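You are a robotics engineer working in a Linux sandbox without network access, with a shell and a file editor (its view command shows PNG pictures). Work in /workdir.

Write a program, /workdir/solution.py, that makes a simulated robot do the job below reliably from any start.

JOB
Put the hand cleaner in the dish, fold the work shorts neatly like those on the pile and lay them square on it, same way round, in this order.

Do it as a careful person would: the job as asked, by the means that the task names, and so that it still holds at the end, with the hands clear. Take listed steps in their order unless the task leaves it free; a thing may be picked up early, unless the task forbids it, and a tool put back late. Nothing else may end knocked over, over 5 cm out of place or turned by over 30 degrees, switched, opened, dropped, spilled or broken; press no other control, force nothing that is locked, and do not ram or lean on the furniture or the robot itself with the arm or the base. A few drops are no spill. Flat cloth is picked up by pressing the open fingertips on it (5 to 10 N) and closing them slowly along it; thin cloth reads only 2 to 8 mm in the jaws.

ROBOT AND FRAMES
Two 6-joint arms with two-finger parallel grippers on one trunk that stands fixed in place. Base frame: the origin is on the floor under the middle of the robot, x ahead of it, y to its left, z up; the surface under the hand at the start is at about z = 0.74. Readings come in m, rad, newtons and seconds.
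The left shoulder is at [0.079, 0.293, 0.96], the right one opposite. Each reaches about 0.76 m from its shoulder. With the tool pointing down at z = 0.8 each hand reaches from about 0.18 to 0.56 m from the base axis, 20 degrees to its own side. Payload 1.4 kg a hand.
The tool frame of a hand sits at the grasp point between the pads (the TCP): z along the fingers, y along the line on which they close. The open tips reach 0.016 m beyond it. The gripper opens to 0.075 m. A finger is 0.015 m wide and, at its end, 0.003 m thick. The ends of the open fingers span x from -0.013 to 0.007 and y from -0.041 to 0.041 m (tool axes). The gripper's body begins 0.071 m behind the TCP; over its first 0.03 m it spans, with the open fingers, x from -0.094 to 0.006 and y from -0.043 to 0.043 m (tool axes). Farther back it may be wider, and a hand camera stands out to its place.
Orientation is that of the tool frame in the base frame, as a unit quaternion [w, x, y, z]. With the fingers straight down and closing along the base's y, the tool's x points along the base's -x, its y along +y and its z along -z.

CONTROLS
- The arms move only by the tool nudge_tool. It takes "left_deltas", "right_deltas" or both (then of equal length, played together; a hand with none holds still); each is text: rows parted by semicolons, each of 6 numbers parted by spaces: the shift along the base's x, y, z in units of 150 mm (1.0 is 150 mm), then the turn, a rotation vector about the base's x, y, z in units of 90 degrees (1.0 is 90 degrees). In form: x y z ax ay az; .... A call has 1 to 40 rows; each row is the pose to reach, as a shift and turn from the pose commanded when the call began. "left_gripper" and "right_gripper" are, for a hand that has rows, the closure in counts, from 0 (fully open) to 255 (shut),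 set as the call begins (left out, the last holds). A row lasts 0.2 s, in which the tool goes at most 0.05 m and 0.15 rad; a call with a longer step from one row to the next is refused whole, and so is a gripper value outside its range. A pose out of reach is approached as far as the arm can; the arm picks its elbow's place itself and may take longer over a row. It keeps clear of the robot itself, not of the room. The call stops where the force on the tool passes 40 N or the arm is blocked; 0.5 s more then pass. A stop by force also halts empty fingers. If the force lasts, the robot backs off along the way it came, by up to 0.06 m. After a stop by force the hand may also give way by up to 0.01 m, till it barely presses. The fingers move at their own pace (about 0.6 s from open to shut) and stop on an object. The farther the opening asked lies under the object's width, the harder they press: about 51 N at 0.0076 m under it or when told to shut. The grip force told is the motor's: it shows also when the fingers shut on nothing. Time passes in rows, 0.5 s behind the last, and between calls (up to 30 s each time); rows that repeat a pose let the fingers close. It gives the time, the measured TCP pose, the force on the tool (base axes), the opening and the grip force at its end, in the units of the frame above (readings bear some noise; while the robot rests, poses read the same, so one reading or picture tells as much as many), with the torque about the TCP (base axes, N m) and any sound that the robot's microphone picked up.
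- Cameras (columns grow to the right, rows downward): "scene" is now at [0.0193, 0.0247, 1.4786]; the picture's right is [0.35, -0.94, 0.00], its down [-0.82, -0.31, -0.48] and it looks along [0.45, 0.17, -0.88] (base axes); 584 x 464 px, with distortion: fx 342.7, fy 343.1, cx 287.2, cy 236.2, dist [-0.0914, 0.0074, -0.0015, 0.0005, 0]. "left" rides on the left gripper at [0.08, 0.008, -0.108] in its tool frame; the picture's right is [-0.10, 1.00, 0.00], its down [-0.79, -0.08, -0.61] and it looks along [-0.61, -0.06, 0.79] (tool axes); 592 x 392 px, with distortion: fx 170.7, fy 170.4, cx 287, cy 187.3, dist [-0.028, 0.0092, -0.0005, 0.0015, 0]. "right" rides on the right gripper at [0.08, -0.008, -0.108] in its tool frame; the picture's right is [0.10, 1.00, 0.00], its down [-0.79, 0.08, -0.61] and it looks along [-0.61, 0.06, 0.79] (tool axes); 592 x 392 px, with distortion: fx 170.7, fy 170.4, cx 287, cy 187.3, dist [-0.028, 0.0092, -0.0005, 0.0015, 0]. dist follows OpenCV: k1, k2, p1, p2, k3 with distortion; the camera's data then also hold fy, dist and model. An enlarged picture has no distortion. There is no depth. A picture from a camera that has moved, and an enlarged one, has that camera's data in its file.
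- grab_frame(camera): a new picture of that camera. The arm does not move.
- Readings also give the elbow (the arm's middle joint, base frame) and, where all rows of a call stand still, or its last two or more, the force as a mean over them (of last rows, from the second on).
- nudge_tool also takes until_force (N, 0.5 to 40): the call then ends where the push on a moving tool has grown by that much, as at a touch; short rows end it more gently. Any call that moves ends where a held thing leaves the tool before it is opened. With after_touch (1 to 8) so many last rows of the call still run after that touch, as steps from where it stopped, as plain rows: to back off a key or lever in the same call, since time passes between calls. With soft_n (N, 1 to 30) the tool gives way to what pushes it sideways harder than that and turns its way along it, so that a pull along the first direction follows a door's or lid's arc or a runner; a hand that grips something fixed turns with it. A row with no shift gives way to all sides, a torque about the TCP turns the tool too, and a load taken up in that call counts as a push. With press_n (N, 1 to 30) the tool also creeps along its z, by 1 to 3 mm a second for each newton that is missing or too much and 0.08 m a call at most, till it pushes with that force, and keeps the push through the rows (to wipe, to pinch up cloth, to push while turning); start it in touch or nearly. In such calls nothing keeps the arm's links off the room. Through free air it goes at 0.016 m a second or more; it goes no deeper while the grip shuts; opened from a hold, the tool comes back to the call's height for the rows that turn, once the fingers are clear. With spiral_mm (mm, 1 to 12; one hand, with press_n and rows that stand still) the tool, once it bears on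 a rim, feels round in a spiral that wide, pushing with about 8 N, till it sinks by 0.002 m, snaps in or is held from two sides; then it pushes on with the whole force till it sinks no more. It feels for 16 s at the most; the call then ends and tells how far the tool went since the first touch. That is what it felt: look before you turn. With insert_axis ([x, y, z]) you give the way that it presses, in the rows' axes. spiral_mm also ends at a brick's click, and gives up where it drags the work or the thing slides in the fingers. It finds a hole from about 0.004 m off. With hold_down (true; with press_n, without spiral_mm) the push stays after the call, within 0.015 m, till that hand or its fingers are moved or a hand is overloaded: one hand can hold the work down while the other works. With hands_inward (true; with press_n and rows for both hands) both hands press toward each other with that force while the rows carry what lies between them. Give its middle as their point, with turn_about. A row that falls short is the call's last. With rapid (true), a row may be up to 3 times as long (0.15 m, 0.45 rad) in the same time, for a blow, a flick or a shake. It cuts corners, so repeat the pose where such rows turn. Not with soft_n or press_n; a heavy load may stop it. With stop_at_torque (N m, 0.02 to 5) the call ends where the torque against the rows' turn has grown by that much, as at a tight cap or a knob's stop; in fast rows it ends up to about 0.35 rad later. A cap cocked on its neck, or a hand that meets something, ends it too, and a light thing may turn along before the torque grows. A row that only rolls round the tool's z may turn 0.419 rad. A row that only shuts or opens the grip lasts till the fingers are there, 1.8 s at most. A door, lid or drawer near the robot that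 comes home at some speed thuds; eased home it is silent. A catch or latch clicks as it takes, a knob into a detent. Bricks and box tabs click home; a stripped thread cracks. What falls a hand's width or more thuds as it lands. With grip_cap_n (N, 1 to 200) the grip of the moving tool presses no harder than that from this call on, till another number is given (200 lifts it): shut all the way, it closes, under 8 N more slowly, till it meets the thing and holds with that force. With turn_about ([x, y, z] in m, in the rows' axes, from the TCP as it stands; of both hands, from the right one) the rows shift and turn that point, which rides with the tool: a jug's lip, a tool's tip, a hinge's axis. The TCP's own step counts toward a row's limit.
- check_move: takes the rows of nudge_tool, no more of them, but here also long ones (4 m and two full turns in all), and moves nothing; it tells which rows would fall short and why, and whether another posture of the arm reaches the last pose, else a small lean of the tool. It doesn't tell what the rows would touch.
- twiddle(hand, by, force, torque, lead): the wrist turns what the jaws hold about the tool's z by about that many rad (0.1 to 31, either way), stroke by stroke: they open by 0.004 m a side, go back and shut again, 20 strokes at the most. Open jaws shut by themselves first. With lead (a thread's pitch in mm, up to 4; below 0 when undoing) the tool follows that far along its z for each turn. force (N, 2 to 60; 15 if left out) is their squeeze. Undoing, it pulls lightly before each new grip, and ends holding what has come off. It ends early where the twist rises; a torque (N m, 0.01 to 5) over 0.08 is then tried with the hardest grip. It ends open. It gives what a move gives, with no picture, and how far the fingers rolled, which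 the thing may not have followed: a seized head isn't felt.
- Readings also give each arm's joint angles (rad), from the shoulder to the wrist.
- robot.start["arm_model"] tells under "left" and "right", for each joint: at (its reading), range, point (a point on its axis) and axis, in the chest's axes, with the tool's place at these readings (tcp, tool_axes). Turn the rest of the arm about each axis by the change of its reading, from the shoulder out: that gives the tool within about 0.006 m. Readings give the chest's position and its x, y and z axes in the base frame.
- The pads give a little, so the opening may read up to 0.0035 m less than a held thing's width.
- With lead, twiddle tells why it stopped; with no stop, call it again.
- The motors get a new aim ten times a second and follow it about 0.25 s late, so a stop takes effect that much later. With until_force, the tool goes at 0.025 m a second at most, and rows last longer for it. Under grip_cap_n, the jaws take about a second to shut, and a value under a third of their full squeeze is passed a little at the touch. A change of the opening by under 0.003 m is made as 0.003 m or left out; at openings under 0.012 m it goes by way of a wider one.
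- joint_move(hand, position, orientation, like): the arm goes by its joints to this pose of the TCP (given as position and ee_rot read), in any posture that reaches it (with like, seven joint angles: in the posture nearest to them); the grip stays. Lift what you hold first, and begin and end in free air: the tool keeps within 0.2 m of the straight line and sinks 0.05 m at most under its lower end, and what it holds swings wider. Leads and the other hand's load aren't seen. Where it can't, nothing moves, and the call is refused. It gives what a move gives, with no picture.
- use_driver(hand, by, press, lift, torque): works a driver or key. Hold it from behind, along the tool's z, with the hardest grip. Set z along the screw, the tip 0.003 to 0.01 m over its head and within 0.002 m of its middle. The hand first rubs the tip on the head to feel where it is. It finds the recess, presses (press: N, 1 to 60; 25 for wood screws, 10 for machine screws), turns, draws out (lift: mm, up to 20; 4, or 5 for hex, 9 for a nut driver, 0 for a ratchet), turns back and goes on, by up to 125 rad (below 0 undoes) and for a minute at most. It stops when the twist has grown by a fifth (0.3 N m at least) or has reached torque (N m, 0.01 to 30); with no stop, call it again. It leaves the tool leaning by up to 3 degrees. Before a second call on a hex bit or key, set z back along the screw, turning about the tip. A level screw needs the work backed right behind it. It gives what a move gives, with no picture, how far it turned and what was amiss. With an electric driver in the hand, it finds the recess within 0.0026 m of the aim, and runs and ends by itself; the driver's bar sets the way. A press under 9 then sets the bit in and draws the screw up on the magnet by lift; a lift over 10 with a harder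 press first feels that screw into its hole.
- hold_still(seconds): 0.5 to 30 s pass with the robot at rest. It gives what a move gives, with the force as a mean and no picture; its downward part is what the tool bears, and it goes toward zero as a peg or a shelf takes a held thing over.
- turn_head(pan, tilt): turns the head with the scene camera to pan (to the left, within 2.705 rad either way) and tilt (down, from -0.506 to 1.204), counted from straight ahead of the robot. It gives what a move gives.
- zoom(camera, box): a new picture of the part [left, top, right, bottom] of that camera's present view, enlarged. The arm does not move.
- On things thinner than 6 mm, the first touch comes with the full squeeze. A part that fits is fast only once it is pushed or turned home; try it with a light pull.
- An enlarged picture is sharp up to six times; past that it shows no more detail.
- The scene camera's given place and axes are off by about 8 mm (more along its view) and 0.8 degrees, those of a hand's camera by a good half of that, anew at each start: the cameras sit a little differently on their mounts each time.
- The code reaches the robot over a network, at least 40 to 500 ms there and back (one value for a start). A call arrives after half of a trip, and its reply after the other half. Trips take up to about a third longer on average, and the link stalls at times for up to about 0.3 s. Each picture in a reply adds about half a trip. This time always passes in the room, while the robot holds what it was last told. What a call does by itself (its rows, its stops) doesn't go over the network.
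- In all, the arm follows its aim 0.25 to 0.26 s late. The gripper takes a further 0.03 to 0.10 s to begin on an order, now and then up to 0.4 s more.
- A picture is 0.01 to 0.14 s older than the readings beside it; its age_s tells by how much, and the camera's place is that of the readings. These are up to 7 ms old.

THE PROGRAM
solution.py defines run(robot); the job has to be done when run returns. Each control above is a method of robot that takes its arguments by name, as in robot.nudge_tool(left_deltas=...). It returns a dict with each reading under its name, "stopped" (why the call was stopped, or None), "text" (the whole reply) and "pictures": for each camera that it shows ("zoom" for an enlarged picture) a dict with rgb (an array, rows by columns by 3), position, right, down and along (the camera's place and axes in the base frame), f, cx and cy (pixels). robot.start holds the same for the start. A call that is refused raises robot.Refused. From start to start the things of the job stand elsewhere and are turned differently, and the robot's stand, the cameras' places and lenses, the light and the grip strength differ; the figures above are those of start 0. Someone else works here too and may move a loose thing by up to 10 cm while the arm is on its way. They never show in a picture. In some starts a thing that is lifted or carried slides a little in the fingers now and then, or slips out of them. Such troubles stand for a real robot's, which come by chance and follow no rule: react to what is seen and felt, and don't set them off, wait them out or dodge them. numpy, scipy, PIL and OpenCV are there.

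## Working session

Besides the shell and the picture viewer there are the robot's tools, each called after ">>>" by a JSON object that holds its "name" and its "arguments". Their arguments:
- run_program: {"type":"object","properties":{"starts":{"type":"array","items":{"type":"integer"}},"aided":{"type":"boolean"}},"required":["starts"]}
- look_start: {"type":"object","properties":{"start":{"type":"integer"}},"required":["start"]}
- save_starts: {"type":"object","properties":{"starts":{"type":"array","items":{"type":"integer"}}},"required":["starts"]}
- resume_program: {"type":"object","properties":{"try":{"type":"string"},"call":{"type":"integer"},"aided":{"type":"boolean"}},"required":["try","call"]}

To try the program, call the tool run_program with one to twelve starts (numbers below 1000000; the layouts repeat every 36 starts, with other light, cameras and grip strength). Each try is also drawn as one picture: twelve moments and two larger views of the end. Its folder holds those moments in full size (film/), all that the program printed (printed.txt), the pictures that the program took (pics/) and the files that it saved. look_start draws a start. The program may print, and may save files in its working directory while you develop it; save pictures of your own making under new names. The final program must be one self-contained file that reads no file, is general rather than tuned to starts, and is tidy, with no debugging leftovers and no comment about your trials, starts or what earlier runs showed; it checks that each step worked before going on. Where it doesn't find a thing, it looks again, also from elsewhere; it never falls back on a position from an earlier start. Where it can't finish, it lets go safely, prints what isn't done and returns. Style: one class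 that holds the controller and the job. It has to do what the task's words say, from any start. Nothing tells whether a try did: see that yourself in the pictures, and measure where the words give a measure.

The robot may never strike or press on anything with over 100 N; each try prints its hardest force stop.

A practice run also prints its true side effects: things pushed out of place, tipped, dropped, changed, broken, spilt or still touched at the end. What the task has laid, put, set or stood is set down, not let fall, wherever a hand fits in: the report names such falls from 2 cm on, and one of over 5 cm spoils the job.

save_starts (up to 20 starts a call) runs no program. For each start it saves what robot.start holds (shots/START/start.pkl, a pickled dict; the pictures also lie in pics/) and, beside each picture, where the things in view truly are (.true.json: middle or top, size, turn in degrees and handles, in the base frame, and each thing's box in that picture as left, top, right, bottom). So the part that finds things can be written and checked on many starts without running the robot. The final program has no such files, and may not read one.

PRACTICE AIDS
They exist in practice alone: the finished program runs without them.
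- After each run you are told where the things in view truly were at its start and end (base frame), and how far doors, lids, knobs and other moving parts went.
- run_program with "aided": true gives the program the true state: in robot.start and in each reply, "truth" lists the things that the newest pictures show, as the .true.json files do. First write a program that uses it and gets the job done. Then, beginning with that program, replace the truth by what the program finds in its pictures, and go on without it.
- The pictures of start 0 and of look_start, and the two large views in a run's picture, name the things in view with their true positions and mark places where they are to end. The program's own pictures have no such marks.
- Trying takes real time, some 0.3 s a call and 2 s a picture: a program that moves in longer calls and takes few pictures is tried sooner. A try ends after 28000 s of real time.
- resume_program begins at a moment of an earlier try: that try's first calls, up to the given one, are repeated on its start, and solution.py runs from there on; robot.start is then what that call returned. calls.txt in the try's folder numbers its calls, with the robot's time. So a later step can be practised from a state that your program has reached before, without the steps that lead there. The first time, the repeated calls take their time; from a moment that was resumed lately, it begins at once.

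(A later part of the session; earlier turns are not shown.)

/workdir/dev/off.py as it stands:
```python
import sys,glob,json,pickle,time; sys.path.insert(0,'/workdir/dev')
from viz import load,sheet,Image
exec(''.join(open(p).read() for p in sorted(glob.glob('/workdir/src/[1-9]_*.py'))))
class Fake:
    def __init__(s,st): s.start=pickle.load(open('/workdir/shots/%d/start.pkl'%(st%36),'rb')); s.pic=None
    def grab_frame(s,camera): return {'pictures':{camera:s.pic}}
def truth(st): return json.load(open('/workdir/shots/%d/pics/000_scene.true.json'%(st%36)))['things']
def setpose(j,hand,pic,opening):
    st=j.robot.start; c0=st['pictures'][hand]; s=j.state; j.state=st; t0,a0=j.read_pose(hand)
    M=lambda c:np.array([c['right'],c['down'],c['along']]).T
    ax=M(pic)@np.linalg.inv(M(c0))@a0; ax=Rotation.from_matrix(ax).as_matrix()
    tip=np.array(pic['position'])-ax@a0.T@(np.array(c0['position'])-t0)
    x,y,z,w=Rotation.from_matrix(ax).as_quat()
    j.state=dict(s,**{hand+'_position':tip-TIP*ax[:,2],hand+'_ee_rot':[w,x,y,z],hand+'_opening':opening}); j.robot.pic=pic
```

```bash
cd /workdir; sed -n 520,1058p solution.py | cut -c1-130 | head -280
```

```text
    def locate(self, hand):
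        """Find where a hand truly is, by laying the cloth's edges in its picture on those of the scene camera."""
        view = self.peer(hand)
        tip, axes = self.pose(hand)
        lever, rays = view["position"] - tip, self.cloth_edges(view)
        points = self.land(view["position"], rays, CLOTH_TOP)
        ranges = np.linalg.norm(points - view["position"], axis=1)
        keep = np.nonzero((ranges < 0.55) & (self.lookup(self.hidden, points) < 0.5))[0]
        if len(keep) < 60:
            return False
        keep = keep[::1 + len(keep) // 300]
        rays, noise = rays[keep], 0.001 + 0.005 * ranges[keep] ** 2 / (view["position"][2] - TABLE)

        def misses(x):
            turn = self.turn(x[:3])
            origin, turned = tip + x[3:] + turn @ lever, rays @ turn.T
            return np.min([self.lookup(field, self.land(origin, turned, z))
                           for field, levels in self.landmarks for z in levels], 0) / noise

        def cost(x, blur):
            lost = misses(x) / blur
            return np.r_[0.3 * np.sign(lost) * np.sqrt(np.log1p(lost ** 2)), x[:3] / 0.06, x[3:5] / 0.015,
                         (x[5] + self.shift[hand][2]) / 0.004]

        fits = []
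        for roll, pitch in ((0, 0), (0.07, 0), (-0.07, 0), (0, 0.07), (0, -0.07)):
            x = np.r_[roll, pitch, np.zeros(4)]
            for blur in (8, 3, 1):
                x = optimize.least_squares(cost, x, args=(blur,), x_scale=[0.05] * 3 + [0.01] * 3, max_nfev=25).x
            fits.append((np.mean(np.abs(misses(x)) < 2), x))
            if fits[-1][0] > 0.92:
                break
        share, x = min(fits, key=lambda fit: np.sum(cost(fit[1], 1) ** 2))
        if share < 0.7:
            return False
        self.shift[hand] = self.shift[hand] + x[3:]
        self.skew[hand] = self.read_pose(hand)[1].T @ self.turn(x[:3]) @ axes
        return True

    def survey(self, *finders):
        """Find the flat shorts, the pile and what else is sought, turning the head further where they don't show."""
        self.park()
        for pan, tilt in ((0.08, 1.1), (0.28, 1.1), (-0.12, 1.1), (0.1, 0.9)):
            self.state = self.robot.turn_head(pan=pan, tilt=tilt)
            if not self.grips:
                self.head_error = np.zeros(6)
            self.look()
            if all(find() for find in (self.find_flat_shorts, self.find_pile, *finders)):
                self.map_cloth(0)
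                return True
        return False

    def cloth_has_moved(self):
        """Whether the scene camera now shows cloth where its last picture showed none."""
        before = ndimage.binary_dilation(self.blue(self.scene), iterations=4)
        return (self.blue(self.look()) & ~before).sum() > 500

    def sides(self, frame, mask, u):
        """The v of a mask's left and right rim at each u of a frame, and nan where it has none."""
        v = np.arange(0.4, -0.45, -CELL)
        inside = self.lookup(mask.astype(float), np.array([self.spot(frame, each, v[:, None], 0) for each in u])) > 0.5
        rims = np.array([v[inside.argmax(1)], v[::-1][inside[:, ::-1].argmax(1)]])
        return np.where(inside.any(1), rims, np.nan)

    def find_waist_rims(self):
        """The v of the waistband's left and right end while the left half is being turned over, or None."""
        view = self.look()
        u, v = np.moveaxis(self.local(self.shorts, GRID), -1, 0)
        cloth = self.top_view(view, self.blue(view), CLOTH_TOP + 0.008) > 0.5
        parts = self.blobs(cloth & (u > 0.36) & (u < 0.55) & (np.abs(v + 0.08) < 0.2), 0.008 / CELL ** 2)
        if not parts:
            return None
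        left, right = self.sides(self.shorts, parts[0], np.percentile(u[parts[0]], 95) - [0.02, 0.03]).mean(1)
        return (left, right) if 0.17 < left - right < 0.27 else None

    def find_halved_shorts(self):
        """Fit the lower half of the shorts anew, which slides but hardly turns, and find the crease near v = 0."""
        self.look()
        self.find_pile()
        self.map_cloth(0.012)
        if self.shorts_mask.sum() < 0.08 / CELL ** 2:
            return False
        points = self.land(self.scene["position"], self.cloth_edges(self.scene), CLOTH_TOP)
        points = points[self.lookup(self.landmarks[0][0], points) < 0.008]
        middle = self.local(self.shorts, GRID[self.shorts_mask]).mean(0)
        frame = self.shifted(self.shorts, middle[0] - 0.227, middle[1] + 0.143)
        points = points[self.local(frame, points)[:, 1] < -0.14]
        for noise in (0.02, 0.002):
            frame = optimize.least_squares(
                lambda x: np.arcsinh(self.off_polygon(OUTLINE, self.local(x, points)) / noise), frame,
                x_scale=[0.01, 0.01, 1], loss="cauchy").x
        if abs(frame[2] - self.shorts[2]) < 5:
            frame = self.shifted(self.shifted(frame, FOLD_AT, -0.2, self.shorts[2] - frame[2]), -FOLD_AT, 0.2)
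        u = np.arange(0.23, 0.44, 0.02)
        crease = self.sides(frame, self.shorts_mask, u)[0] + FOLD_ROLL
        if not np.all(np.abs(crease) < 0.06):
            return False
        self.shorts, self.crease = frame, np.polyval(np.polyfit(u, crease, 1), FOLD_AT)
        return True

    def find_overhang(self):
        """How far the waistband's ends lie beyond the pile's far edge, and the shorts left of its middle, or None."""
        view = self.look()
        top, hem = (self.top_view(view, self.blue(view), PILE_TOP + z) > 0.5 for z in (0.023, 0.006))
        across = np.arange(0.025, 0.15, 0.005)
        far = self.sides(self.shifted(self.pile, 0, 0, -90), top, across)[0]
        if not np.all(far > 0.24):
            return None
        ends = np.polyval(np.polyfit(across, far, 1), [0, HALVED_WAIST])
        left = self.sides(self.pile, top, [ends[0] - 0.008])[0, 0]
        right = np.nanmin(self.sides(self.pile, hem, np.arange(0.12, 0.26, 0.004))[1])
        aside = (left + right + FOLDED_WIDTH) / 2
        return ends - FOLDED_LENGTH + 0.006, aside if 0.28 < left - right < 0.36 else 0

    # ------------------------------------------------------------------- cloth

    @staticmethod
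    def above(goals, height):
        return {hand: (tip + height * UP, axes) for hand, (tip, axes) in goals.items()}

    def approach(self, goals):
        """Bring the open hands from their parking places to above these poses."""
        paths = {}
        for hand, (tip, axes) in goals.items():
            side = 1 if hand == "left" else -1
            paths[hand] = [(tip + [0.03, 0.02 * side, 0.13], axes), (tip + 0.06 * UP, axes)]
            if self.pose(hand)[0][2] > 1.1:
                paths[hand].insert(0, (np.array([0.38, 0.32 * side, 1.0]), self.attitude(0, 25)))
        self.move(paths, opening=WIDE)

    def gauge(self, goals):
        """The errors of the hands' readings at these poses, as their cameras show them over the flat shorts."""
        self.approach(goals)
        for hand in goals:
            self.locate(hand)
        self.rise(goals, 0.06)
        return {hand: (self.shift[hand], self.skew[hand]) for hand in goals}

    def recall(self, errors):
        for hand, (shift, skew) in errors.items():
            self.shift[hand], self.skew[hand] = shift, skew

    def pinch(self, goals, opening, force, even=False):
        """Press the open fingertips on the cloth, close them along it and lift it a little.

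        A pressed arm strains outwards. For an even draw from both sides it is held back, and the fingers go slowly.
        """
        press = dict(press_n=force, insert_axis=[0, 0, -1])
        self.move(self.above(goals, 0.016), 0.12, opening)
        self.settle(self.above(goals, 0.014))
        self.grips.update({hand: self.local(self.shorts, self.pose(hand)[0]) for hand in goals})
        self.move({hand: [(tip - 0.003 * UP, axes),
                          (tip - 0.0012 * force * (UP + even * self.along(self.bearing(hand, tip)[0])), axes)]
                   for hand, (tip, axes) in goals.items()}, 0.04)
        self.stay(goals, 3, **press)
        if even:
            self.stay(goals, 8, 0.0, grip_cap_n=7, **press)
        self.stay(goals, 2, 0.0, grip_cap_n=200, **press)
        if min(self.state[hand + "_grip_force"] for hand in goals) < 25:
            self.stay(goals, 2, 0.0, grip_cap_n=45)
        self.rise(goals, 0.03, 0.1)

    def holds(self, hands, least=ONE_PLY):
        return all(self.opening(hand) > least for hand in hands)

    def let_go(self, hands):
        """Open the fingers a little, draw them out of the cloth lengthwise and lift them. True if they came clear."""
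        self.stay(hands, 2, 0.028)
        poses = {hand: self.pose(hand) for hand in hands}
        for ahead in (0, 0.015, 0.035):
            self.move({hand: [(tip - 0.045 * axes[:, 2] + rise, axes) for rise in ([ahead, 0, 0], [0.04, 0, 0.04])]
                       for hand, (tip, axes) in poses.items()}, 0.12)
            if all(self.pose(hand)[0][2] > tip[2] + 0.045 for hand, (tip, _) in poses.items()):
                return True
        return False

    def hem_pose(self, u, v, z, lean=30):
        """A pose of the left hand over the leg: its camera clear of the robot, and leant as far as reach allows."""
        place = self.spot(self.shorts, u, v, z)
        lean = min(lean, np.interp(self.bearing("left", place)[1], [0.35, 0.58], [30, -21]))
        return place, self.attitude(self.shorts[2], np.interp(place[0], [0.2, 0.3], [-30, 0]), lean)

    def turn_over(self, start, end, errors):
        """Peel the left half over by its hem corner, low and in a bow towards the waist, so that this rolls along.

        The waist lags behind; drawing the corner back towards the robot brings it over as far as is wanted.
        """
        bow = [self.hem_pose(FLIP_AT + 0.1 * np.sin(angle), start * np.cos(angle),
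                             TABLE + 0.017 + 0.075 * np.sin(angle), min(30, 38 * angle))
               for angle in np.radians([30, 45, 60, 90, 120, 140])]
        self.move({"left": bow}, 0.15)
        self.recall(errors)
        u, lower_rim = FLIP_AT + 0.018, None
        for _ in range(4):
            goal = {"left": self.hem_pose(u, end, TABLE + 0.06)}
            self.move(goal, 0.1)
            self.settle(goal, 0.005)
            rims = self.find_waist_rims()
            if rims is None:
                lag = 1.3 * (u - FLIP_AT + 0.01)
            else:
                lower_rim = lower_rim or rims[1]
                lag = 2 * (rims[0] - lower_rim - HALVED_WAIST)
            if lag < 0.012 or not self.holds(["left"]):
                break
            u = max(u - min((lag - 0.006) / 1.3, 0.025), FLIP_AT - 0.04)
        self.unroll_hem(u, end)

    def unroll_hem(self, u, v):
        """Give the cloth slack, open the fingers a little and draw them off outwards, which lays the held edge flat."""
        slack = {"left": self.hem_pose(u, v + 0.015, TABLE + 0.027)}
        self.move(slack, 0.08)
        self.settle(slack, 0.005)
        self.stay(slack, 2, 0.028)
        self.move({"left": [self.hem_pose(u + ahead, v - out, TABLE + height) for ahead, out, height in (
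            (0, 0.035, 0.038), (0, 0.052, 0.08), (0.05, 0.052, 0.11))]}, 0.08)

    def halve_shorts(self):
        """Lay the left half of the shorts on the right one."""
        for opening, least in ((0.05, TWO_PLIES), (0.056, ONE_PLY), (0.06, ONE_PLY), (0.06, ONE_PLY)):
            width = self.half_width(FLIP_AT)
            end = opening - 0.002 - width
            landing = self.gauge({"left": self.hem_pose(0.1, end, CLOTH_TOP + 0.01)})
            self.shift["right"] = self.shift["left"]
            self.across = self.gauge(self.fold_grips())
            self.park(["right"])
            edge = self.sides(self.shorts, self.shorts_mask, [FLIP_AT])[0, 0]
            middle = (edge if abs(edge - width) > 0.004 else width) + BESIDE - opening / 2
            grip = {"left": (self.spot(self.shorts, FLIP_AT, middle, CLOTH_TOP), self.attitude(self.shorts[2]))}
            self.approach(grip)
            if not self.cloth_has_moved():
                self.locate("left")
                self.pinch(grip, opening, 12)
                if self.holds(grip, least):
                    bunched = np.interp(self.opening("left"), [0.005, 0.009], [0, 0.012])
                    self.turn_over(middle, end - bunched, landing)
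                    self.park()
                    if self.find_halved_shorts():
                        return True
                else:
                    self.move(self.above(grip, 0.012), 0.1)
                    self.stay(grip, 2, opening)
                    self.rise(grip, 0.06)
            if not self.survey():
                break
        return False

    def fold_grips(self):
        """The poses in which the hands pinch the halved shorts where they are to be folded across."""
        left, right = max(self.crease, -0.005) - 0.04, max(0, 1.4 * self.crease - 0.006) - 0.258
        left, right = (self.spot(self.shorts, FOLD_AT + u, v, CLOTH_TOP + 0.006)
                       for u, v in ((FOLD_SKEW, left), (-FOLD_SKEW, right)))
        stretch = np.interp(self.bearing("right", right)[1], [0.53, 0.59], [0, -28])
        return {"left": (left, self.attitude(self.shorts[2] - 90, 8, -1.5)),
                "right": (right, self.attitude(self.shorts[2] - 90, stretch, -1.5))}

    def take_fold(self):
        """Pinch all plies of the halved shorts with both hands."""
        self.recall(self.across)
        for _ in range(4):
            goals = self.fold_grips()
            self.approach(goals)
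            if not self.cloth_has_moved():
                break
            self.park()
            if not self.find_halved_shorts():
                return False
        for force in (15, 17, 19):
            self.pinch(goals, WIDE, force, even=True)
            self.rise(goals, 0.03, 0.1)
            goals = {hand: (tip + 0.006 * self.along(self.shorts[2] + 90) * (hand == "right"), axes)
                     for hand, (tip, axes) in goals.items() if not self.holds([hand], FOUR_PLIES)}
            if not goals:
                return True
            self.move(self.above(goals, 0.016), 0.1)
        return False

    def span(self, frame, z, lean, pitches):
        """Poses in which the hands hold the fold along a frame's v axis: taut, but not pulling against each other."""
        way = self.pose("left")[0] - self.pose("right")[0]
```

```bash
cd /workdir; sed -n 800,1058p solution.py
```

```text
        whole, present = self.grips["left"][1] - self.grips["right"][1] + 0.004, np.linalg.norm(way)
        pull = min(-way @ self.state["left_ft_force"], way @ self.state["right_ft_force"]) / present
        apart = np.clip(present + np.clip(0.001 * (5 - pull), -0.01, 0.004), whole - 0.04, whole)
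        goals = {}
        for hand, v, pitch in zip(HANDS, (0, apart), pitches):
            height = self.pose(hand)[0][2]      # a hand that rests just over its height is not forced down
            place = self.spot(frame, 0, self.grips["left"][1] - v, height if 0 < height - z < 0.02 else z)
            goals[hand] = place, self.attitude(frame[2] - 90, pitch, lean)
        return goals

    def drape(self, target, pitch):
        """Lift the shorts till both ends hang from the fold, and lay them out on the pile from its far side."""
        start = self.shifted(self.shorts, np.mean([grip[0] for grip in self.grips.values()]))
        over = self.shifted(target, 0.18)
        way = [(start, 0.88, 10, 0), (start, 1.05, 45, 0), ((start + over) / 2, 1.05, 52, 0.5), (over, 1.05, 60, 1)]
        way += [(self.shifted(target, u), z, lean, 1) for u, z, lean in (
            (0.3, 1.05, 70), (0.3, 1.05, 70), (0.295, 1.0, 70), (0.265, 0.955, 65), (0.2, 0.915, 50), (0.14, 0.87, 35),
            (0.095, 0.825, 15))]
        for frame, z, lean, share in way:
            pitches = 8 + share * (pitch - 8), share * np.interp(z, [0.8, 0.95], [10, 0])
            self.move(self.span(frame, z, lean, pitches), 0.15 if z > 1.04 else 0.1)
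            if not self.holds(HANDS):
                return False
        return True

    def drag(self, frame, pitch):
        """Draw the fold to a frame just over the pile, the hands leant towards the robot as far as its body allows."""
        lean = self.lean_at(min(self.spot(frame, 0, self.grips[hand][1], 0)[0] for hand in HANDS))
        for _ in range(4):
            while lean > -20 and self.meets_body(self.span(frame, PILE_TOP + 0.025, lean, (pitch, 10))):
                lean -= 4
            goals = self.span(frame, PILE_TOP + 0.025, lean, (pitch, 10))
            if max(self.miss(hand, goal) for hand, goal in goals.items()) < 0.005:
                break
            if not self.move(goals, 0.06):
                lean = max(lean - 4, -22)

    @staticmethod
    def lean_at(x):
        """How far a hand low over the pile can lean towards the robot."""
        return np.interp(x, [0.18, 0.205, 0.24, 0.29], [-18, -3, 15, 35])

    def square_up(self, target, pitch):
        """Draw the shorts towards the robot till the waistband lies on the pile's far edge.

        The hand that draws further swings them to its side.
        """
        goal, rest, left = np.array([0.066, 0.062]), 0.04, self.grips["left"][1]
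        for _ in range(5):
            at_left = self.shifted(target, goal[0], left, np.degrees((goal[1] - goal[0]) / 0.22))
            self.drag(self.shifted(at_left, 0, -left), pitch)
            at = self.local(target, np.array([self.pose(hand)[0] for hand in HANDS]))[:, 0]
            beyond, aside = self.find_overhang() or (at - rest, 0)
            rest = at - beyond
            swing = np.clip(1.3 * aside, -0.008, 0.018)
            pulls = np.clip(beyond.mean() - abs(swing) / 2, 0, 0.018) + np.maximum([-swing, swing], 0)
            pulls = np.maximum(np.min([pulls, beyond + 0.012, at - 0.018], 0), 0)
            if pulls.max() < 0.005:
                break
            goal = at - pulls

    def smooth_fold(self, pitch):
        """Let go, tip the crests that the fingers leave over towards the robot, press them down and withdraw."""
        way, starts, ends = self.along(self.pile[2]), {}, {}
        for hand, tilt in zip(HANDS, (pitch, 10)):
            place = np.r_[self.pose(hand)[0][:2], PILE_TOP + 0.012] - 0.016 * way
            axes = self.attitude(self.pile[2] - 90, tilt, self.lean_at(place[0]) - 5)
            starts[hand], ends[hand] = (place + 0.035 * way + 0.03 * UP, axes), (place, axes)
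        self.rise(HANDS, -0.008, 0.06)
        if self.let_go(HANDS):
            self.move(self.above(starts, 0.02), 0.15, 0.004)
            self.settle(starts, 0.004)
            self.move(ends, 0.05)
            self.stay(HANDS, 4, press_n=8, insert_axis=[0, 0, -1])
            self.move({hand: (self.pose(hand)[0] + [0.008, 0, 0.07], self.pose(hand)[1]) for hand in HANDS}, 0.1)
        self.move({"left": (np.array([0.38, 0.1, 0.95]), self.attitude(-50, 20)),
                   "right": (self.pose("right")[0] + [0.08, 0.03, 0.08], self.attitude(-45, 10))})

    def lies_on_pile(self):
        """Whether the scene camera shows next to no cloth beyond the pile's edges."""
        view = self.look()
        cloth = np.all([self.top_view(view, self.blue(view), z) > 0.5 for z in (CLOTH_TOP, PILE_TOP + 0.025)], 0)
        off = np.abs(self.local(self.pile, GRID[cloth]) - [FOLDED_LENGTH / 2, -FOLDED_WIDTH / 2])
        return np.any(off > [FOLDED_LENGTH / 2 + 0.025, FOLDED_WIDTH / 2 + 0.025], 1).sum() < 20

    def stack_shorts(self):
        """Fold the halved shorts across and lay them on the pile."""
        if not self.take_fold():
            return False
        target = self.shifted(self.pile, 0, FOLD_ROLL - self.crease - 0.006)
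        reach = self.bearing("left", self.spot(target, 0.05, self.grips["left"][1], 0))[1]
        pitch = np.interp(reach, [0.46, 0.6], [15, 36])
        if not self.drape(target, pitch):
            return False
        self.square_up(target, pitch)
        self.smooth_fold(pitch)
        self.park()
        return self.lies_on_pile()

    # ------------------------------------------------------------ hand cleaner

    def find_jar_and_dish(self):
        """Note the hand cleaner's foot and the dish's floor in the last scene picture. True if both show."""
        self.jar = self.find_jar(self.scene, PILE_TOP, 1e-4)
        if self.jar is not None and not self.over_pile(self.jar, -0.005):
            self.jar = self.find_jar(self.scene, DISH_FLOOR, 1e-4)
        beyond = np.r_[self.spot(self.pile, 0.38, -0.03, DISH_FLOOR), 0, 0, 0]
        self.dish = self.find_dish(self.scene, beyond, [0.27, 0.27, 0.001, 0.005, 0.005, np.pi / 4])
        return self.jar is not None and self.dish is not None

    @staticmethod
    def jar_grip(foot, axes, gap=0.0):
        """The right hand's pose at the hand cleaner, or at a gap behind and above it."""
        return {"right": (foot + (JAR_GRIP + 0.8 * gap) * UP + (TIP - 0.003 - gap) * axes[:, 2], axes)}

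    def jar_attitude(self, foot, pitch):
        """Tool axes, at this pitch if possible, in which the right hand gets at the hand cleaner past the body."""
        bearing, distance = self.bearing("right", foot)
        least = np.interp(distance, [0.24, 0.38], [55, 0])
        choices = [self.attitude(bearing + side * (least + more), tilt)
                   for tilt in (pitch, pitch / 2, 0, -25) for side in (-1, 1) for more in (0, 20, 40)]
        for axes in choices:
            goal = self.jar_grip(foot - [0.01, 0, 0], axes)
            reached = self.feasible("right", [goal["right"]])[0][1]
            if np.linalg.norm(self.between(reached, axes)) < 0.1 and not self.meets_body(goal):
                return axes
        return self.attitude(0, -25)

    def take_jar(self, foot, pitch):
        """Grip the hand cleaner from above and behind, led by the hand's camera, and lift it off."""
        self.move({"right": (np.array([0.38, -0.31, 1.02]), self.attitude(0, 30))}, opening=WIDE)
        if self.mount["right"] is None:     # the fingertips show best over the flat shorts
            self.move({"right": (np.array([0.38, -0.1, 0.95]), self.attitude(30))})
            self.peer("right")
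        gap, axes = 0.06, self.jar_attitude(foot, pitch)
        for _ in range(8):
            goal = self.jar_grip(foot, axes, gap)
            self.move(goal, 0.2 if gap > 0.05 else 0.08)
            self.settle(goal, 0.003 + 0.1 * gap)
            seen = self.find_jar(self.peer("right"), foot[2], 0.03, np.inf if gap else 55)
            if seen is None and gap:        # with no gap, the robot or its shadow may hide it
                return False
            expected, foot = foot, foot if seen is None else seen
            if np.linalg.norm(foot - expected) > 0.014 + 0.4 * gap:
                self.rise(["right"], 0.1 - gap)
                gap, axes = 0.06, self.jar_attitude(foot, pitch)
            elif gap:
                gap = 0.035 if gap > 0.05 else 0
            else:
                self.stay(["right"], 3, 0.0)
                self.rise(["right"], 0.025, 0.08)
                return self.holds_jar()
        return False

    def holds_jar(self):
        return 0.04 < self.opening("right") < 0.062

    def carry_jar(self, goal, axes, held, speed):
        """Take the hand cleaner's foot to a place in short legs, which keep the arm's sag small."""
        tip, start = self.pose("right")
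        for pose in self.subdivide({"right": [(tip, start), (goal - axes @ held, axes)]}, 0.13, 1)["right"]:
            self.move({"right": pose}, speed)
            if not self.holds_jar():
                return False
        self.settle({"right": pose}, 0.004)
        return self.holds_jar()

    def jar_in_hand(self, view):
        """The held hand cleaner's foot from the fingertips, in tool axes."""
        tip, axes = self.pose("right")
        foot = self.find_jar(view, tip[2] - 0.025, 0.05)
        return axes.T @ (-0.025 * UP if foot is None else foot - tip)

    def stand_jar(self, dish, yaw, pitch):
        """Carry the hand cleaner low to the dish, aim anew by the hand's camera and set it on the dish's floor."""
        held = self.jar_in_hand(self.peer("right"))
        for _ in range(4):
            bearing, distance = self.bearing("right", dish)
            axes = self.attitude(bearing, pitch)
            short = np.interp(distance, [0.68, 0.71], [0, 0.006]) * self.along(bearing)
            if not self.carry_jar(dish - short + 0.055 * UP, axes, held, 0.12):
                return False
            view, tip = self.peer("right"), self.pose("right")[0]
            held = self.jar_in_hand(view)
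            seen = self.find_dish(view, np.r_[dish, 0, 0, yaw], [0.11, 0.11, 0.02, 0.06, 0.06, 0.2])
            if seen is None:
                return False
            expected, dish = dish, tip + self.turn(-seen[3:] * [1, 1, 0]) @ (seen[:3] - tip)
            if np.linalg.norm(dish - expected) > 0.035:
                continue
            if not self.carry_jar(dish - short + 0.028 * UP, axes, held, 0.06):
                return False
            for _ in range(2):
                self.move({"right": (dish - short - 0.005 * UP - axes @ held, axes)}, 0.04)
                tip, reached = self.pose("right")
                height = (tip + reached @ held - dish)[2]
                if height < 0.001:
                    break
            if height < 0.011:
                return True
            self.rise(["right"], 0.03)
        return False

    def put_jar_in_dish(self):
        """Take the hand cleaner to the dish; where that fails, stand it down again within easy reach and go on."""
        tries = 6
        while self.survey(self.find_jar_and_dish):
            if np.linalg.norm(self.jar - self.dish[:3]) < 0.022:
                return True
            if not tries:
                break
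            tries -= 1
            pitch = np.interp(self.bearing("right", self.dish)[1], [0.52, 0.6, 0.66, 0.71], [25, 35, 48, 58])
            if self.take_jar(self.jar, min(pitch, 50)):
                tip, axes = self.pose("right")
                upright = np.degrees(np.arcsin(-axes[2, 0])) > pitch - 14
                if not (upright and self.stand_jar(self.dish[:3], self.dish[5], pitch)) and self.holds_jar():
                    tip[0] = max(tip[0], 0.33)
                    self.move({"right": (tip + 0.01 * UP, axes)}, 0.1)
                    self.move({"right": (tip - 0.027 * UP, axes)}, 0.04)
            self.stay(["right"], 3, 0.07)
            tip, axes = self.pose("right")
            self.move({"right": (tip + 0.05 * UP - 0.05 * axes[:, 2], axes)}, 0.1)
        return False

    # --------------------------------------------------------------------- job

    def give_up(self):
        """Lower what the hands still hold to what lies under it, let go and take the hands clear."""
        hands = [hand for hand in HANDS if self.state[hand + "_grip_force"] > 10 and self.holds([hand])]
        goals = {hand: self.pose(hand) for hand in hands}
        for tip, _ in goals.values():
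            tip[2] = min(tip[2], 0.025 + (PILE_TOP if self.over_pile(tip, 0.02) else TABLE))
        if hands:
            self.move(goals, 0.08)
            self.let_go(hands)
        self.park()

    def run(self):
        steps = [(self.put_jar_in_dish, "putting the hand cleaner in the dish"),
                 (self.halve_shorts, "folding the shorts lengthwise"),
                 (self.stack_shorts, "folding the shorts across and laying them on the pile")]
        while steps:
            try:
                if not steps[0][0]():
                    break
            except self.robot.Refused as refusal:
                print("Refused:", refusal)
                break
            steps.pop(0)
        if steps:
            print("Not done: " + "; ".join(name for _, name in steps))
            self.give_up()
        else:
            print("Done.")


def run(robot):
    Job(robot).run()
```

>>> {"name": "run_program", "arguments": {"starts": [1012,1013,1014,1015,1016,1017,1018,1019,1020,1021,1022,1023]}}

```text
start 1012: the program ran to its end; ended at 182 s after 133 calls; force stops 0; side effects: none; picture: runs/129_start1012/film.png
truly, at the start (base frame, m): hand cleaner middle [0.425, -0.208, 0.798], turned -90.0 degrees; dish top [0.695, -0.128, 0.744], turned -79.0 degrees; blue work shorts middle [0.515, 0.355, 0.743], its own corners (two of the hem, then the upper outer ends) [[0.258, 0.657, 0.746], [0.297, 0.024, 0.746], [0.768, 0.172, 0.747], [0.744, 0.564, 0.751]], the middle of its top edge [0.757, 0.37, 0.742], 100% lying open; folded blue shorts middle [0.429, -0.252, 0.764], turned -89.0 degrees; folded blue shorts middle [0.409, -0.255, 0.748], turned -92.0 degrees; dish middle [0.695, -0.128, 0.75], turned -79.0 degrees
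truly, at the end (base frame, m): hand cleaner middle [0.698, -0.126, 0.77], turned -88.0 degrees; dish top [0.695, -0.128, 0.744], turned -79.0 degrees; blue work shorts middle [0.413, -0.232, 0.781], its own corners (two of the hem, then the upper outer ends) [[0.489, -0.388, 0.773], [0.501, -0.398, 0.79], [0.575, -0.286, 0.776], [0.562, -0.272, 0.791]], the middle of its top edge [0.553, -0.091, 0.787], 31% lying open; folded blue shorts middle [0.429, -0.252, 0.764], turned -89.0 degrees
Done.

start 1013: the program ran to its end; ended at 143 s after 101 calls; force stops 0; side effects: none; picture: runs/129_start1013/film.png
truly, at the start (base frame, m): hand cleaner middle [0.306, -0.27, 0.798], turned -90.0 degrees; dish top [0.568, -0.177, 0.744], turned -89.0 degrees; blue work shorts middle [0.46, 0.252, 0.743], its own corners (two of the hem, then the upper outer ends) [[0.182, 0.534, 0.747], [0.267, -0.095, 0.746], [0.726, 0.088, 0.747], [0.673, 0.477, 0.751]], the middle of its top edge [0.7, 0.284, 0.742], 100% lying open; folded blue shorts middle [0.31, -0.314, 0.764], turned -89.0 degrees; folded blue shorts middle [0.29, -0.317, 0.748], turned -92.0 degrees; dish middle [0.568, -0.177, 0.75], turned -89.0 degrees
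truly, at the end (base frame, m): hand cleaner middle [0.566, -0.179, 0.77], turned -40.0 degrees; dish top [0.568, -0.177, 0.744], turned -89.0 degrees; blue work shorts middle [0.295, -0.297, 0.781], its own corners (two of the hem, then the upper outer ends) [[0.339, -0.488, 0.757], [0.366, -0.484, 0.772], [0.45, -0.342, 0.776], [0.448, -0.333, 0.793]], the middle of its top edge [0.436, -0.146, 0.783], 32% lying open; folded blue shorts middle [0.31, -0.314, 0.764], turned -89.0 degrees
Done.

start 1014: the program ran to its end; ended at 172 s after 103 calls; force stops 0; side effects: none; picture: runs/129_start1014/film.png
truly, at the start (base frame, m): hand cleaner middle [0.358, -0.275, 0.798], turned -92.0 degrees; dish top [0.709, -0.159, 0.744], turned -124.0 degrees; blue work shorts middle [0.468, 0.24, 0.743], its own corners (two of the hem, then the upper outer ends) [[0.214, 0.544, 0.746], [0.247, -0.089, 0.746], [0.72, 0.054, 0.747], [0.699, 0.447, 0.751]], the middle of its top edge [0.71, 0.252, 0.742], 100% lying open; folded blue shorts middle [0.361, -0.319, 0.764], turned -90.0 degrees; folded blue shorts middle [0.341, -0.32, 0.748], turned -93.0 degrees
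truly, at the end (base frame, m): hand cleaner middle [0.711, -0.162, 0.77], turned -54.0 degrees; dish top [0.709, -0.159, 0.744], turned -124.0 degrees; blue work shorts middle [0.352, -0.297, 0.781], its own corners (two of the hem, then the upper outer ends) [[0.413, -0.482, 0.769], [0.423, -0.481, 0.783], [0.504, -0.349, 0.774], [0.492, -0.353, 0.793]], the middle of its top edge [0.498, -0.161, 0.79], 31% lying open; folded blue shorts middle [0.361, -0.319, 0.764], turned -90.0 degrees
Done.

start 1015: the program ran to its end; ended at 184 s after 109 calls; force stops 0; side effects: none; picture: runs/129_start1015/film.png
truly, at the start (base frame, m): hand cleaner middle [0.321, -0.297, 0.798], turned -94.0 degrees; blue work shorts middle [0.418, 0.19, 0.743], its own corners (two of the hem, then the upper outer ends) [[0.164, 0.494, 0.746], [0.197, -0.139, 0.746], [0.67, 0.004, 0.747], [0.649, 0.397, 0.751]], the middle of its top edge [0.66, 0.202, 0.742], 100% lying open; folded blue shorts middle [0.322, -0.341, 0.764], turned -93.0 degrees; folded blue shorts middle [0.302, -0.339, 0.748], turned -95.0 degrees; dish middle [0.625, -0.252, 0.75], turned -127.0 degrees
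truly, at the end (base frame, m): hand cleaner middle [0.622, -0.255, 0.77], turned -48.0 degrees; dish top [0.625, -0.252, 0.744], turned -127.0 degrees; blue work shorts middle [0.31, -0.315, 0.781], its own corners (two of the hem, then the upper outer ends) [[0.35, -0.507, 0.766], [0.383, -0.495, 0.765], [0.452, -0.37, 0.773], [0.453, -0.37, 0.793]], the middle of its top edge [0.455, -0.179, 0.783], 32% lying open
Done.

start 1016: the program ran to its end; ended at 151 s after 117 calls; force stops 0; side effects: none; picture: runs/129_start1016/film.png
truly, at the start (base frame, m): hand cleaner middle [0.371, -0.239, 0.798], turned -90.0 degrees; dish top [0.637, -0.09, 0.744], turned -113.0 degrees; blue work shorts middle [0.468, 0.24, 0.743], its own corners (two of the hem, then the upper outer ends) [[0.214, 0.544, 0.746], [0.247, -0.089, 0.746], [0.72, 0.054, 0.747], [0.699, 0.447, 0.751]], the middle of its top edge [0.71, 0.252, 0.742], 100% lying open; folded blue shorts middle [0.375, -0.283, 0.764], turned -89.0 degrees; folded blue shorts middle [0.355, -0.286, 0.748], turned -92.0 degrees; dish middle [0.637, -0.09, 0.75], turned -113.0 degrees
truly, at the end (base frame, m): hand cleaner middle [0.64, -0.087, 0.77], turned -63.0 degrees; dish top [0.637, -0.09, 0.744], turned -113.0 degrees; blue work shorts middle [0.363, -0.256, 0.781], its own corners (two of the hem, then the upper outer ends) [[0.427, -0.435, 0.773], [0.443, -0.43, 0.783], [0.517, -0.309, 0.775], [0.475, -0.34, 0.788]], the middle of its top edge [0.509, -0.147, 0.798], 31% lying open; folded blue shorts middle [0.373, -0.282, 0.764], turned -89.0 degrees; folded blue shorts middle [0.354, -0.286, 0.748], turned -92.0 degrees
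Done.

start 1017: the program ran to its end; ended at 146 s after 111 calls; force stops 0; side effects: none; picture: runs/129_start1017/film.png
truly, at the start (base frame, m): hand cleaner middle [0.378, -0.232, 0.798], turned -94.0 degrees; dish top [0.697, -0.051, 0.744], turned -79.0 degrees; blue work shorts middle [0.468, 0.29, 0.743], its own corners (two of the hem, then the upper outer ends) [[0.214, 0.594, 0.746], [0.247, -0.039, 0.746], [0.72, 0.104, 0.747], [0.699, 0.497, 0.751]], the middle of its top edge [0.71, 0.302, 0.742], 100% lying open; folded blue shorts middle [0.378, -0.276, 0.764], turned -93.0 degrees; folded blue shorts middle [0.358, -0.273, 0.748], turned -96.0 degrees; dish middle [0.697, -0.051, 0.75], turned -79.0 degrees
truly, at the end (base frame, m): hand cleaner middle [0.695, -0.053, 0.77], turned -63.0 degrees; dish top [0.697, -0.051, 0.744], turned -79.0 degrees; blue work shorts middle [0.369, -0.251, 0.781], its own corners (two of the hem, then the upper outer ends) [[0.428, -0.439, 0.773], [0.432, -0.439, 0.787], [0.524, -0.297, 0.773], [0.509, -0.31, 0.786]], the middle of its top edge [0.513, -0.118, 0.797], 32% lying open; folded blue shorts middle [0.378, -0.276, 0.764], turned -93.0 degrees
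Done.

start 1018: the program ran to its end; ended at 160 s after 108 calls; force stops 0; side effects: none; picture: runs/129_start1018/film.png
truly, at the start (base frame, m): hand cleaner middle [0.42, -0.219, 0.798], turned -90.0 degrees; dish top [0.686, -0.098, 0.744], turned -111.0 degrees; blue work shorts middle [0.514, 0.341, 0.743], its own corners (two of the hem, then the upper outer ends) [[0.253, 0.639, 0.746], [0.301, 0.006, 0.746], [0.77, 0.161, 0.747], [0.74, 0.553, 0.751]], the middle of its top edge [0.755, 0.359, 0.742], 100% lying open; folded blue shorts middle [0.423, -0.263, 0.764], turned -89.0 degrees; folded blue shorts middle [0.404, -0.266, 0.748], turned -92.0 degrees
truly, at the end (base frame, m): hand cleaner middle [0.688, -0.099, 0.77], turned -84.0 degrees; dish top [0.686, -0.098, 0.744], turned -111.0 degrees; blue work shorts middle [0.42, -0.237, 0.781], its own corners (two of the hem, then the upper outer ends) [[0.48, -0.42, 0.766], [0.492, -0.431, 0.769], [0.571, -0.29, 0.772], [0.56, -0.274, 0.791]], the middle of its top edge [0.553, -0.092, 0.782], 32% lying open; folded blue shorts middle [0.423, -0.263, 0.764], turned -89.0 degrees
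Done.

start 1019: the program ran to its end; ended at 149 s after 105 calls; force stops 0; side effects: none; picture: runs/129_start1019/film.png
truly, at the start (base frame, m): hand cleaner middle [0.426, -0.227, 0.798], turned -89.0 degrees; dish top [0.699, -0.101, 0.744], turned -59.0 degrees; blue work shorts middle [0.518, 0.24, 0.743], its own corners (two of the hem, then the upper outer ends) [[0.264, 0.544, 0.746], [0.297, -0.089, 0.746], [0.77, 0.054, 0.747], [0.749, 0.446, 0.751]], the middle of its top edge [0.76, 0.252, 0.742], 100% lying open; folded blue shorts middle [0.43, -0.271, 0.764], turned -88.0 degrees; folded blue shorts middle [0.411, -0.273, 0.748], turned -91.0 degrees; dish middle [0.699, -0.101, 0.75], turned -59.0 degrees
truly, at the end (base frame, m): hand cleaner middle [0.695, -0.102, 0.77], turned -79.0 degrees; dish top [0.699, -0.101, 0.744], turned -59.0 degrees; blue work shorts middle [0.427, -0.245, 0.781], its own corners (two of the hem, then the upper outer ends) [[0.5, -0.42, 0.77], [0.51, -0.433, 0.779], [0.584, -0.289, 0.772], [0.567, -0.276, 0.79]], the middle of its top edge [0.557, -0.094, 0.784], 32% lying open; folded blue shorts middle [0.43, -0.271, 0.764], turned -88.0 degrees
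Done.

start 1020: the program ran to its end; ended at 177 s after 110 calls; force stops 0; side effects: none; picture: runs/129_start1020/film.png
truly, at the start (base frame, m): hand cleaner middle [0.377, -0.214, 0.798], turned -88.0 degrees; dish top [0.677, -0.19, 0.744], turned -127.0 degrees; blue work shorts middle [0.494, 0.339, 0.743], its own corners (two of the hem, then the upper outer ends) [[0.239, 0.642, 0.747], [0.275, 0.009, 0.747], [0.747, 0.155, 0.747], [0.724, 0.547, 0.751]], the middle of its top edge [0.736, 0.353, 0.742], 100% lying open; folded blue shorts middle [0.382, -0.257, 0.764], turned -87.0 degrees; folded blue shorts middle [0.363, -0.259, 0.748], turned -90.0 degrees
truly, at the end (base frame, m): hand cleaner middle [0.677, -0.192, 0.77], turned -73.0 degrees; dish top [0.677, -0.19, 0.744], turned -127.0 degrees; blue work shorts middle [0.369, -0.235, 0.781], its own corners (two of the hem, then the upper outer ends) [[0.437, -0.411, 0.773], [0.446, -0.422, 0.771], [0.524, -0.284, 0.775], [0.508, -0.279, 0.791]], the middle of its top edge [0.5, -0.089, 0.784], 31% lying open; folded blue shorts middle [0.382, -0.257, 0.764], turned -87.0 degrees
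Done.

start 1021: the program ran to its end; ended at 146 s after 107 calls; force stops 0; side effects: none; picture: runs/129_start1021/film.png
truly, at the start (base frame, m): hand cleaner middle [0.322, -0.238, 0.798], turned -92.0 degrees; dish top [0.591, -0.059, 0.744], turned -109.0 degrees; blue work shorts middle [0.427, 0.344, 0.743], its own corners (two of the hem, then the upper outer ends) [[0.161, 0.638, 0.746], [0.22, 0.006, 0.746], [0.686, 0.168, 0.747], [0.649, 0.56, 0.751]], the middle of its top edge [0.668, 0.366, 0.742], 100% lying open; folded blue shorts middle [0.325, -0.282, 0.764], turned -91.0 degrees; folded blue shorts middle [0.305, -0.282, 0.748], turned -94.0 degrees; dish middle [0.591, -0.059, 0.75], turned -109.0 degrees
truly, at the end (base frame, m): hand cleaner middle [0.592, -0.058, 0.77], turned -43.0 degrees; dish top [0.591, -0.059, 0.744], turned -109.0 degrees; blue work shorts middle [0.322, -0.258, 0.781], its own corners (two of the hem, then the upper outer ends) [[0.382, -0.423, 0.773], [0.385, -0.444, 0.781], [0.467, -0.319, 0.774], [0.453, -0.318, 0.797]], the middle of its top edge [0.462, -0.128, 0.783], 30% lying open; folded blue shorts middle [0.325, -0.282, 0.764], turned -91.0 degrees
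Done.

start 1022: the program ran to its end; ended at 139 s after 110 calls; force stops 0; side effects: none; picture: runs/129_start1022/film.png
truly, at the start (base frame, m): hand cleaner middle [0.362, -0.232, 0.798], turned -88.0 degrees; dish top [0.601, -0.198, 0.744], turned -88.0 degrees; blue work shorts middle [0.468, 0.24, 0.743], its own corners (two of the hem, then the upper outer ends) [[0.214, 0.544, 0.746], [0.247, -0.089, 0.746], [0.72, 0.054, 0.747], [0.699, 0.447, 0.751]], the middle of its top edge [0.71, 0.252, 0.742], 100% lying open; folded blue shorts middle [0.368, -0.275, 0.764], turned -86.0 degrees; folded blue shorts middle [0.349, -0.277, 0.748], turned -89.0 degrees; dish middle [0.601, -0.198, 0.75], turned -88.0 degrees
truly, at the end (base frame, m): hand cleaner middle [0.598, -0.198, 0.77], turned -65.0 degrees; dish top [0.601, -0.198, 0.744], turned -88.0 degrees; blue work shorts middle [0.358, -0.246, 0.781], its own corners (two of the hem, then the upper outer ends) [[0.435, -0.418, 0.773], [0.445, -0.426, 0.787], [0.514, -0.295, 0.774], [0.496, -0.285, 0.794]], the middle of its top edge [0.492, -0.101, 0.787], 32% lying open; folded blue shorts middle [0.368, -0.275, 0.764], turned -86.0 degrees
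Done.

start 1023: the program ran to its end; ended at 173 s after 108 calls; force stops 0; side effects: none; picture: runs/129_start1023/film.png
truly, at the start (base frame, m): hand cleaner middle [0.321, -0.339, 0.798], turned -92.0 degrees; dish top [0.6, -0.253, 0.744], turned -65.0 degrees; blue work shorts middle [0.418, 0.19, 0.743], its own corners (two of the hem, then the upper outer ends) [[0.164, 0.494, 0.746], [0.197, -0.139, 0.746], [0.67, 0.004, 0.747], [0.649, 0.397, 0.751]], the middle of its top edge [0.66, 0.202, 0.742], 100% lying open; folded blue shorts middle [0.323, -0.383, 0.764], turned -91.0 degrees; folded blue shorts middle [0.303, -0.383, 0.748], turned -94.0 degrees
truly, at the end (base frame, m): hand cleaner middle [0.599, -0.248, 0.77], turned -40.0 degrees; dish top [0.6, -0.253, 0.744], turned -65.0 degrees; blue work shorts middle [0.306, -0.355, 0.781], its own corners (two of the hem, then the upper outer ends) [[0.352, -0.518, 0.773], [0.381, -0.531, 0.773], [0.464, -0.402, 0.776], [0.426, -0.444, 0.786]], the middle of its top edge [0.457, -0.249, 0.791], 32% lying open; folded blue shorts middle [0.323, -0.383, 0.764], turned -91.0 degrees
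Done.
```

```bash
cd /workdir/dev; cat meas.py; python meas.py <<EOF
1012 429 -252 -89 489 -388 501 -398 575 -286 562 -272 553 -91
1013 310 -314 -89 339 -488 366 -484 450 -342 448 -333 436 -146
1014 361 -319 -90 413 -482 423 -481 504 -349 492 -353 498 -161
1015 322 -341 -93 350 -507 383 -495 452 -370 453 -370 455 -179
1016 375 -283 -89 427 -435 443 -430 517 -309 475 -340 509 -147
1017 378 -276 -93 428 -439 432 -439 524 -297 509 -310 513 -118
1018 423 -263 -89 480 -420 492 -431 571 -290 560 -274 553 -92
1019 430 -271 -88 500 -420 510 -433 584 -289 567 -276 557 -94
1020 382 -257 -87 437 -411 446 -422 524 -284 508 -279 500 -89
1021 325 -282 -91 382 -423 385 -444 467 -319 453 -318 462 -128
1022 368 -275 -86 435 -418 445 -426 514 -295 496 -285 492 -101
1023 323 -383 -91 352 -518 381 -531 464 -402 426 -444 457 -249
EOF
python fin.py 129
```

```text
"""stdin: start pile_x pile_y pile_yaw  hem1(x y) hem2(x y) waist1(x y) waist2(x y) neck(x y), in mm"""
import sys,numpy as np
for l in sys.stdin:
    if not l.strip(): continue
    a=np.array(l.split(),float); y=np.radians(a[3]+90); R=np.array([[np.cos(y),np.sin(y)],[-np.sin(y),np.cos(y)]])
    L=(a[4:].reshape(-1,2)-a[1:3])@R.T+[139,-158]
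    right=min(L[:2,1]); f=lambda p:'%4d %4d'%tuple(np.round(p))
    print(int(a[0]),'hems',f(L[0]),'/',f(L[1]),'waists',f(L[3]),'/',f(L[2]),'neck',f(L[4]),' width>=%d'%(L[4,1]-right),'far %d'%L[2:,0].max())
1012 hems  197 -295 /  208 -305 waists  272 -180 /  284 -195 neck  266    1  width>=306 far 284
1013 hems  165 -332 /  192 -329 waists  277 -179 /  278 -188 neck  268    8  width>=340 far 278
1014 hems  191 -321 /  201 -320 waists  270 -192 /  282 -188 neck  276    0  width>=321 far 282
1015 hems  176 -322 /  208 -309 waists  271 -180 /  270 -180 neck  263   11  width>=333 far 271
1016 hems  188 -311 /  204 -306 waists  238 -217 /  281 -186 neck  275  -24  width>=286 far 280
1017 hems  197 -318 /  201 -318 waists  272 -185 /  286 -171 neck  266    7  width>=325 far 285
1018 hems  193 -316 /  205 -327 waists  276 -171 /  287 -188 neck  272   11  width>=337 far 286
1019 hems  204 -309 /  213 -323 waists  276 -168 /  292 -181 neck  272   14  width>=337 far 292
1020 hems  186 -315 /  194 -326 waists  264 -187 /  279 -192 neck  266    4  width>=329 far 279
1021 hems  198 -298 /  202 -319 waists  268 -192 /  282 -193 neck  273   -2  width>=317 far 281
1022 hems  196 -305 /  205 -314 waists  266 -177 /  283 -188 neck  275    7  width>=320 far 283
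1023 hems  170 -292 /  200 -305 waists  243 -217 /  280 -175 neck  271  -22  width>=283 far 280
```

View /workdir/dev/pics/a.png

```text
The path /workdir/dev/pics/a.png does not exist. Please provide a valid path.
```

```bash
cd /workdir/dev; cat fin.py; ls; ls -la /workdir/pics | tail -5
```

```text
# top views of the last scene picture of each unaided try in the true pile frame, with the outline's extents
import sys,glob,os,re; sys.path.insert(0,'/workdir/dev')
from off import *
from k5 import frames
def one(d,z=0.785,res=0.001):
    st=int(re.search(r'start(\d+)',d).group(1)); j=Job(Fake(st)); S,P=frames(j,st%36)
    ps=sorted(glob.glob(d+'/pics/*_scene.png'))
    j.robot.pic=load(ps[1][:-4]); j.look(); j.find_flat_shorts(); j.find_pile(); off=j.local(P,j.pile[None,:2])[0]
    j.robot.pic=load(ps[-1][:-4]); c=j.look()
    U,V=np.meshgrid(np.arange(0.34,-0.05,-res),np.arange(0.05,-0.37,-res),indexing='ij')
    F=np.r_[j.pile[:2],P[2]] if SEEN else P
    uv=j.project(c,j.spot(F,U[...,None],V[...,None],z)).astype(np.float32)
    im=cv2.remap(c['rgb'],uv[...,0],uv[...,1],cv2.INTER_CUBIC); im=(255*(im/255.)**0.65).astype(np.uint8)
    q=lambda u,v:(int((0.05-v)/res),int((0.34-u)/res))
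    cv2.rectangle(im,q(0,0),q(0.278,-0.317),(255,255,0),1)
    cv2.putText(im,'%d  (%d %d)'%(st,*(off*1000)),(4,14),0,0.5,(255,0,0),1)
    return im
SEEN=False
if __name__=='__main__':
    ds=[d for p in sys.argv[1].split(',') for d in sorted(glob.glob('/workdir/runs/%s*'%p))]
    sheet([one(d) for d in ds],'/workdir/pics/a.png',4,float(sys.argv[2]) if len(sys.argv)>2 else 1.0)
base.py
build.sh
c1.py
cal.pkl
count
dishset.pkl
dishset.py
e1.py
e10.py
e11.py
e12.py
e13.py
e14.py
e15.py
e16.py
e17.py
e18.py
e19.py
e2.py
e20.py
e21.py
e22.py
e23.py
e24.py
e25.py
e26.py
e27.py
e28.py
e29.py
e3.py
e30.py
e31.py
e32.py
e33.py
e34.py
e35.py
e4.py
e5.py
e6.py
e7.py
e8.py
e9.py
expbase.py
f1.py
fin.py
k2.py
k3.py
k4.py
k5.py
k6.py
k7.py
kin.py
last.py
meas.py
off.py
p0.py
p1.py
p2.py
p3.py
p4.py
p5.py
p6.py
res.py
s.py
show.py
src_030
src_057
src_068
src_106
src_111
src_120
sv.py
t1.py
t10.py
t11.py
t12.py
t13.py
t14.py
t15.py
t16.py
t17.py
t2.py
t3.py
t4.py
t43.py
t44.py
t45.py
t46.py
t47.py
t48.py
t49.py
t5.py
t50.py
t51.py
t52.py
t53.py
t54.py
t55.py
t56.py
t57.py
t58.py
t59.py
t6.py
t60.py
t61.py
t62.py
t63.py
t64.py
t65.py
t66.py
t67.py
t68.py
t69.py
t7.py
t70.py
t71.py
t72.py
t73.py
t8.py
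t9.py
v1.py
v2.py
v3.py
v4.py
v5.py
viz.py
z.py
zs.py
-rw-r--r-- 1 agent agent 1560206 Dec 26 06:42 a.png
-rw-r--r-- 1 agent agent  170118 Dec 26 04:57 b.png
-rw-r--r-- 1 agent agent 4085181 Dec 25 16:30 sheet0.png
-rw-r--r-- 1 agent agent 3987677 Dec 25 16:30 sheet1.png
-rw-r--r-- 1 agent agent 4078689 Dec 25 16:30 sheet2.png
```

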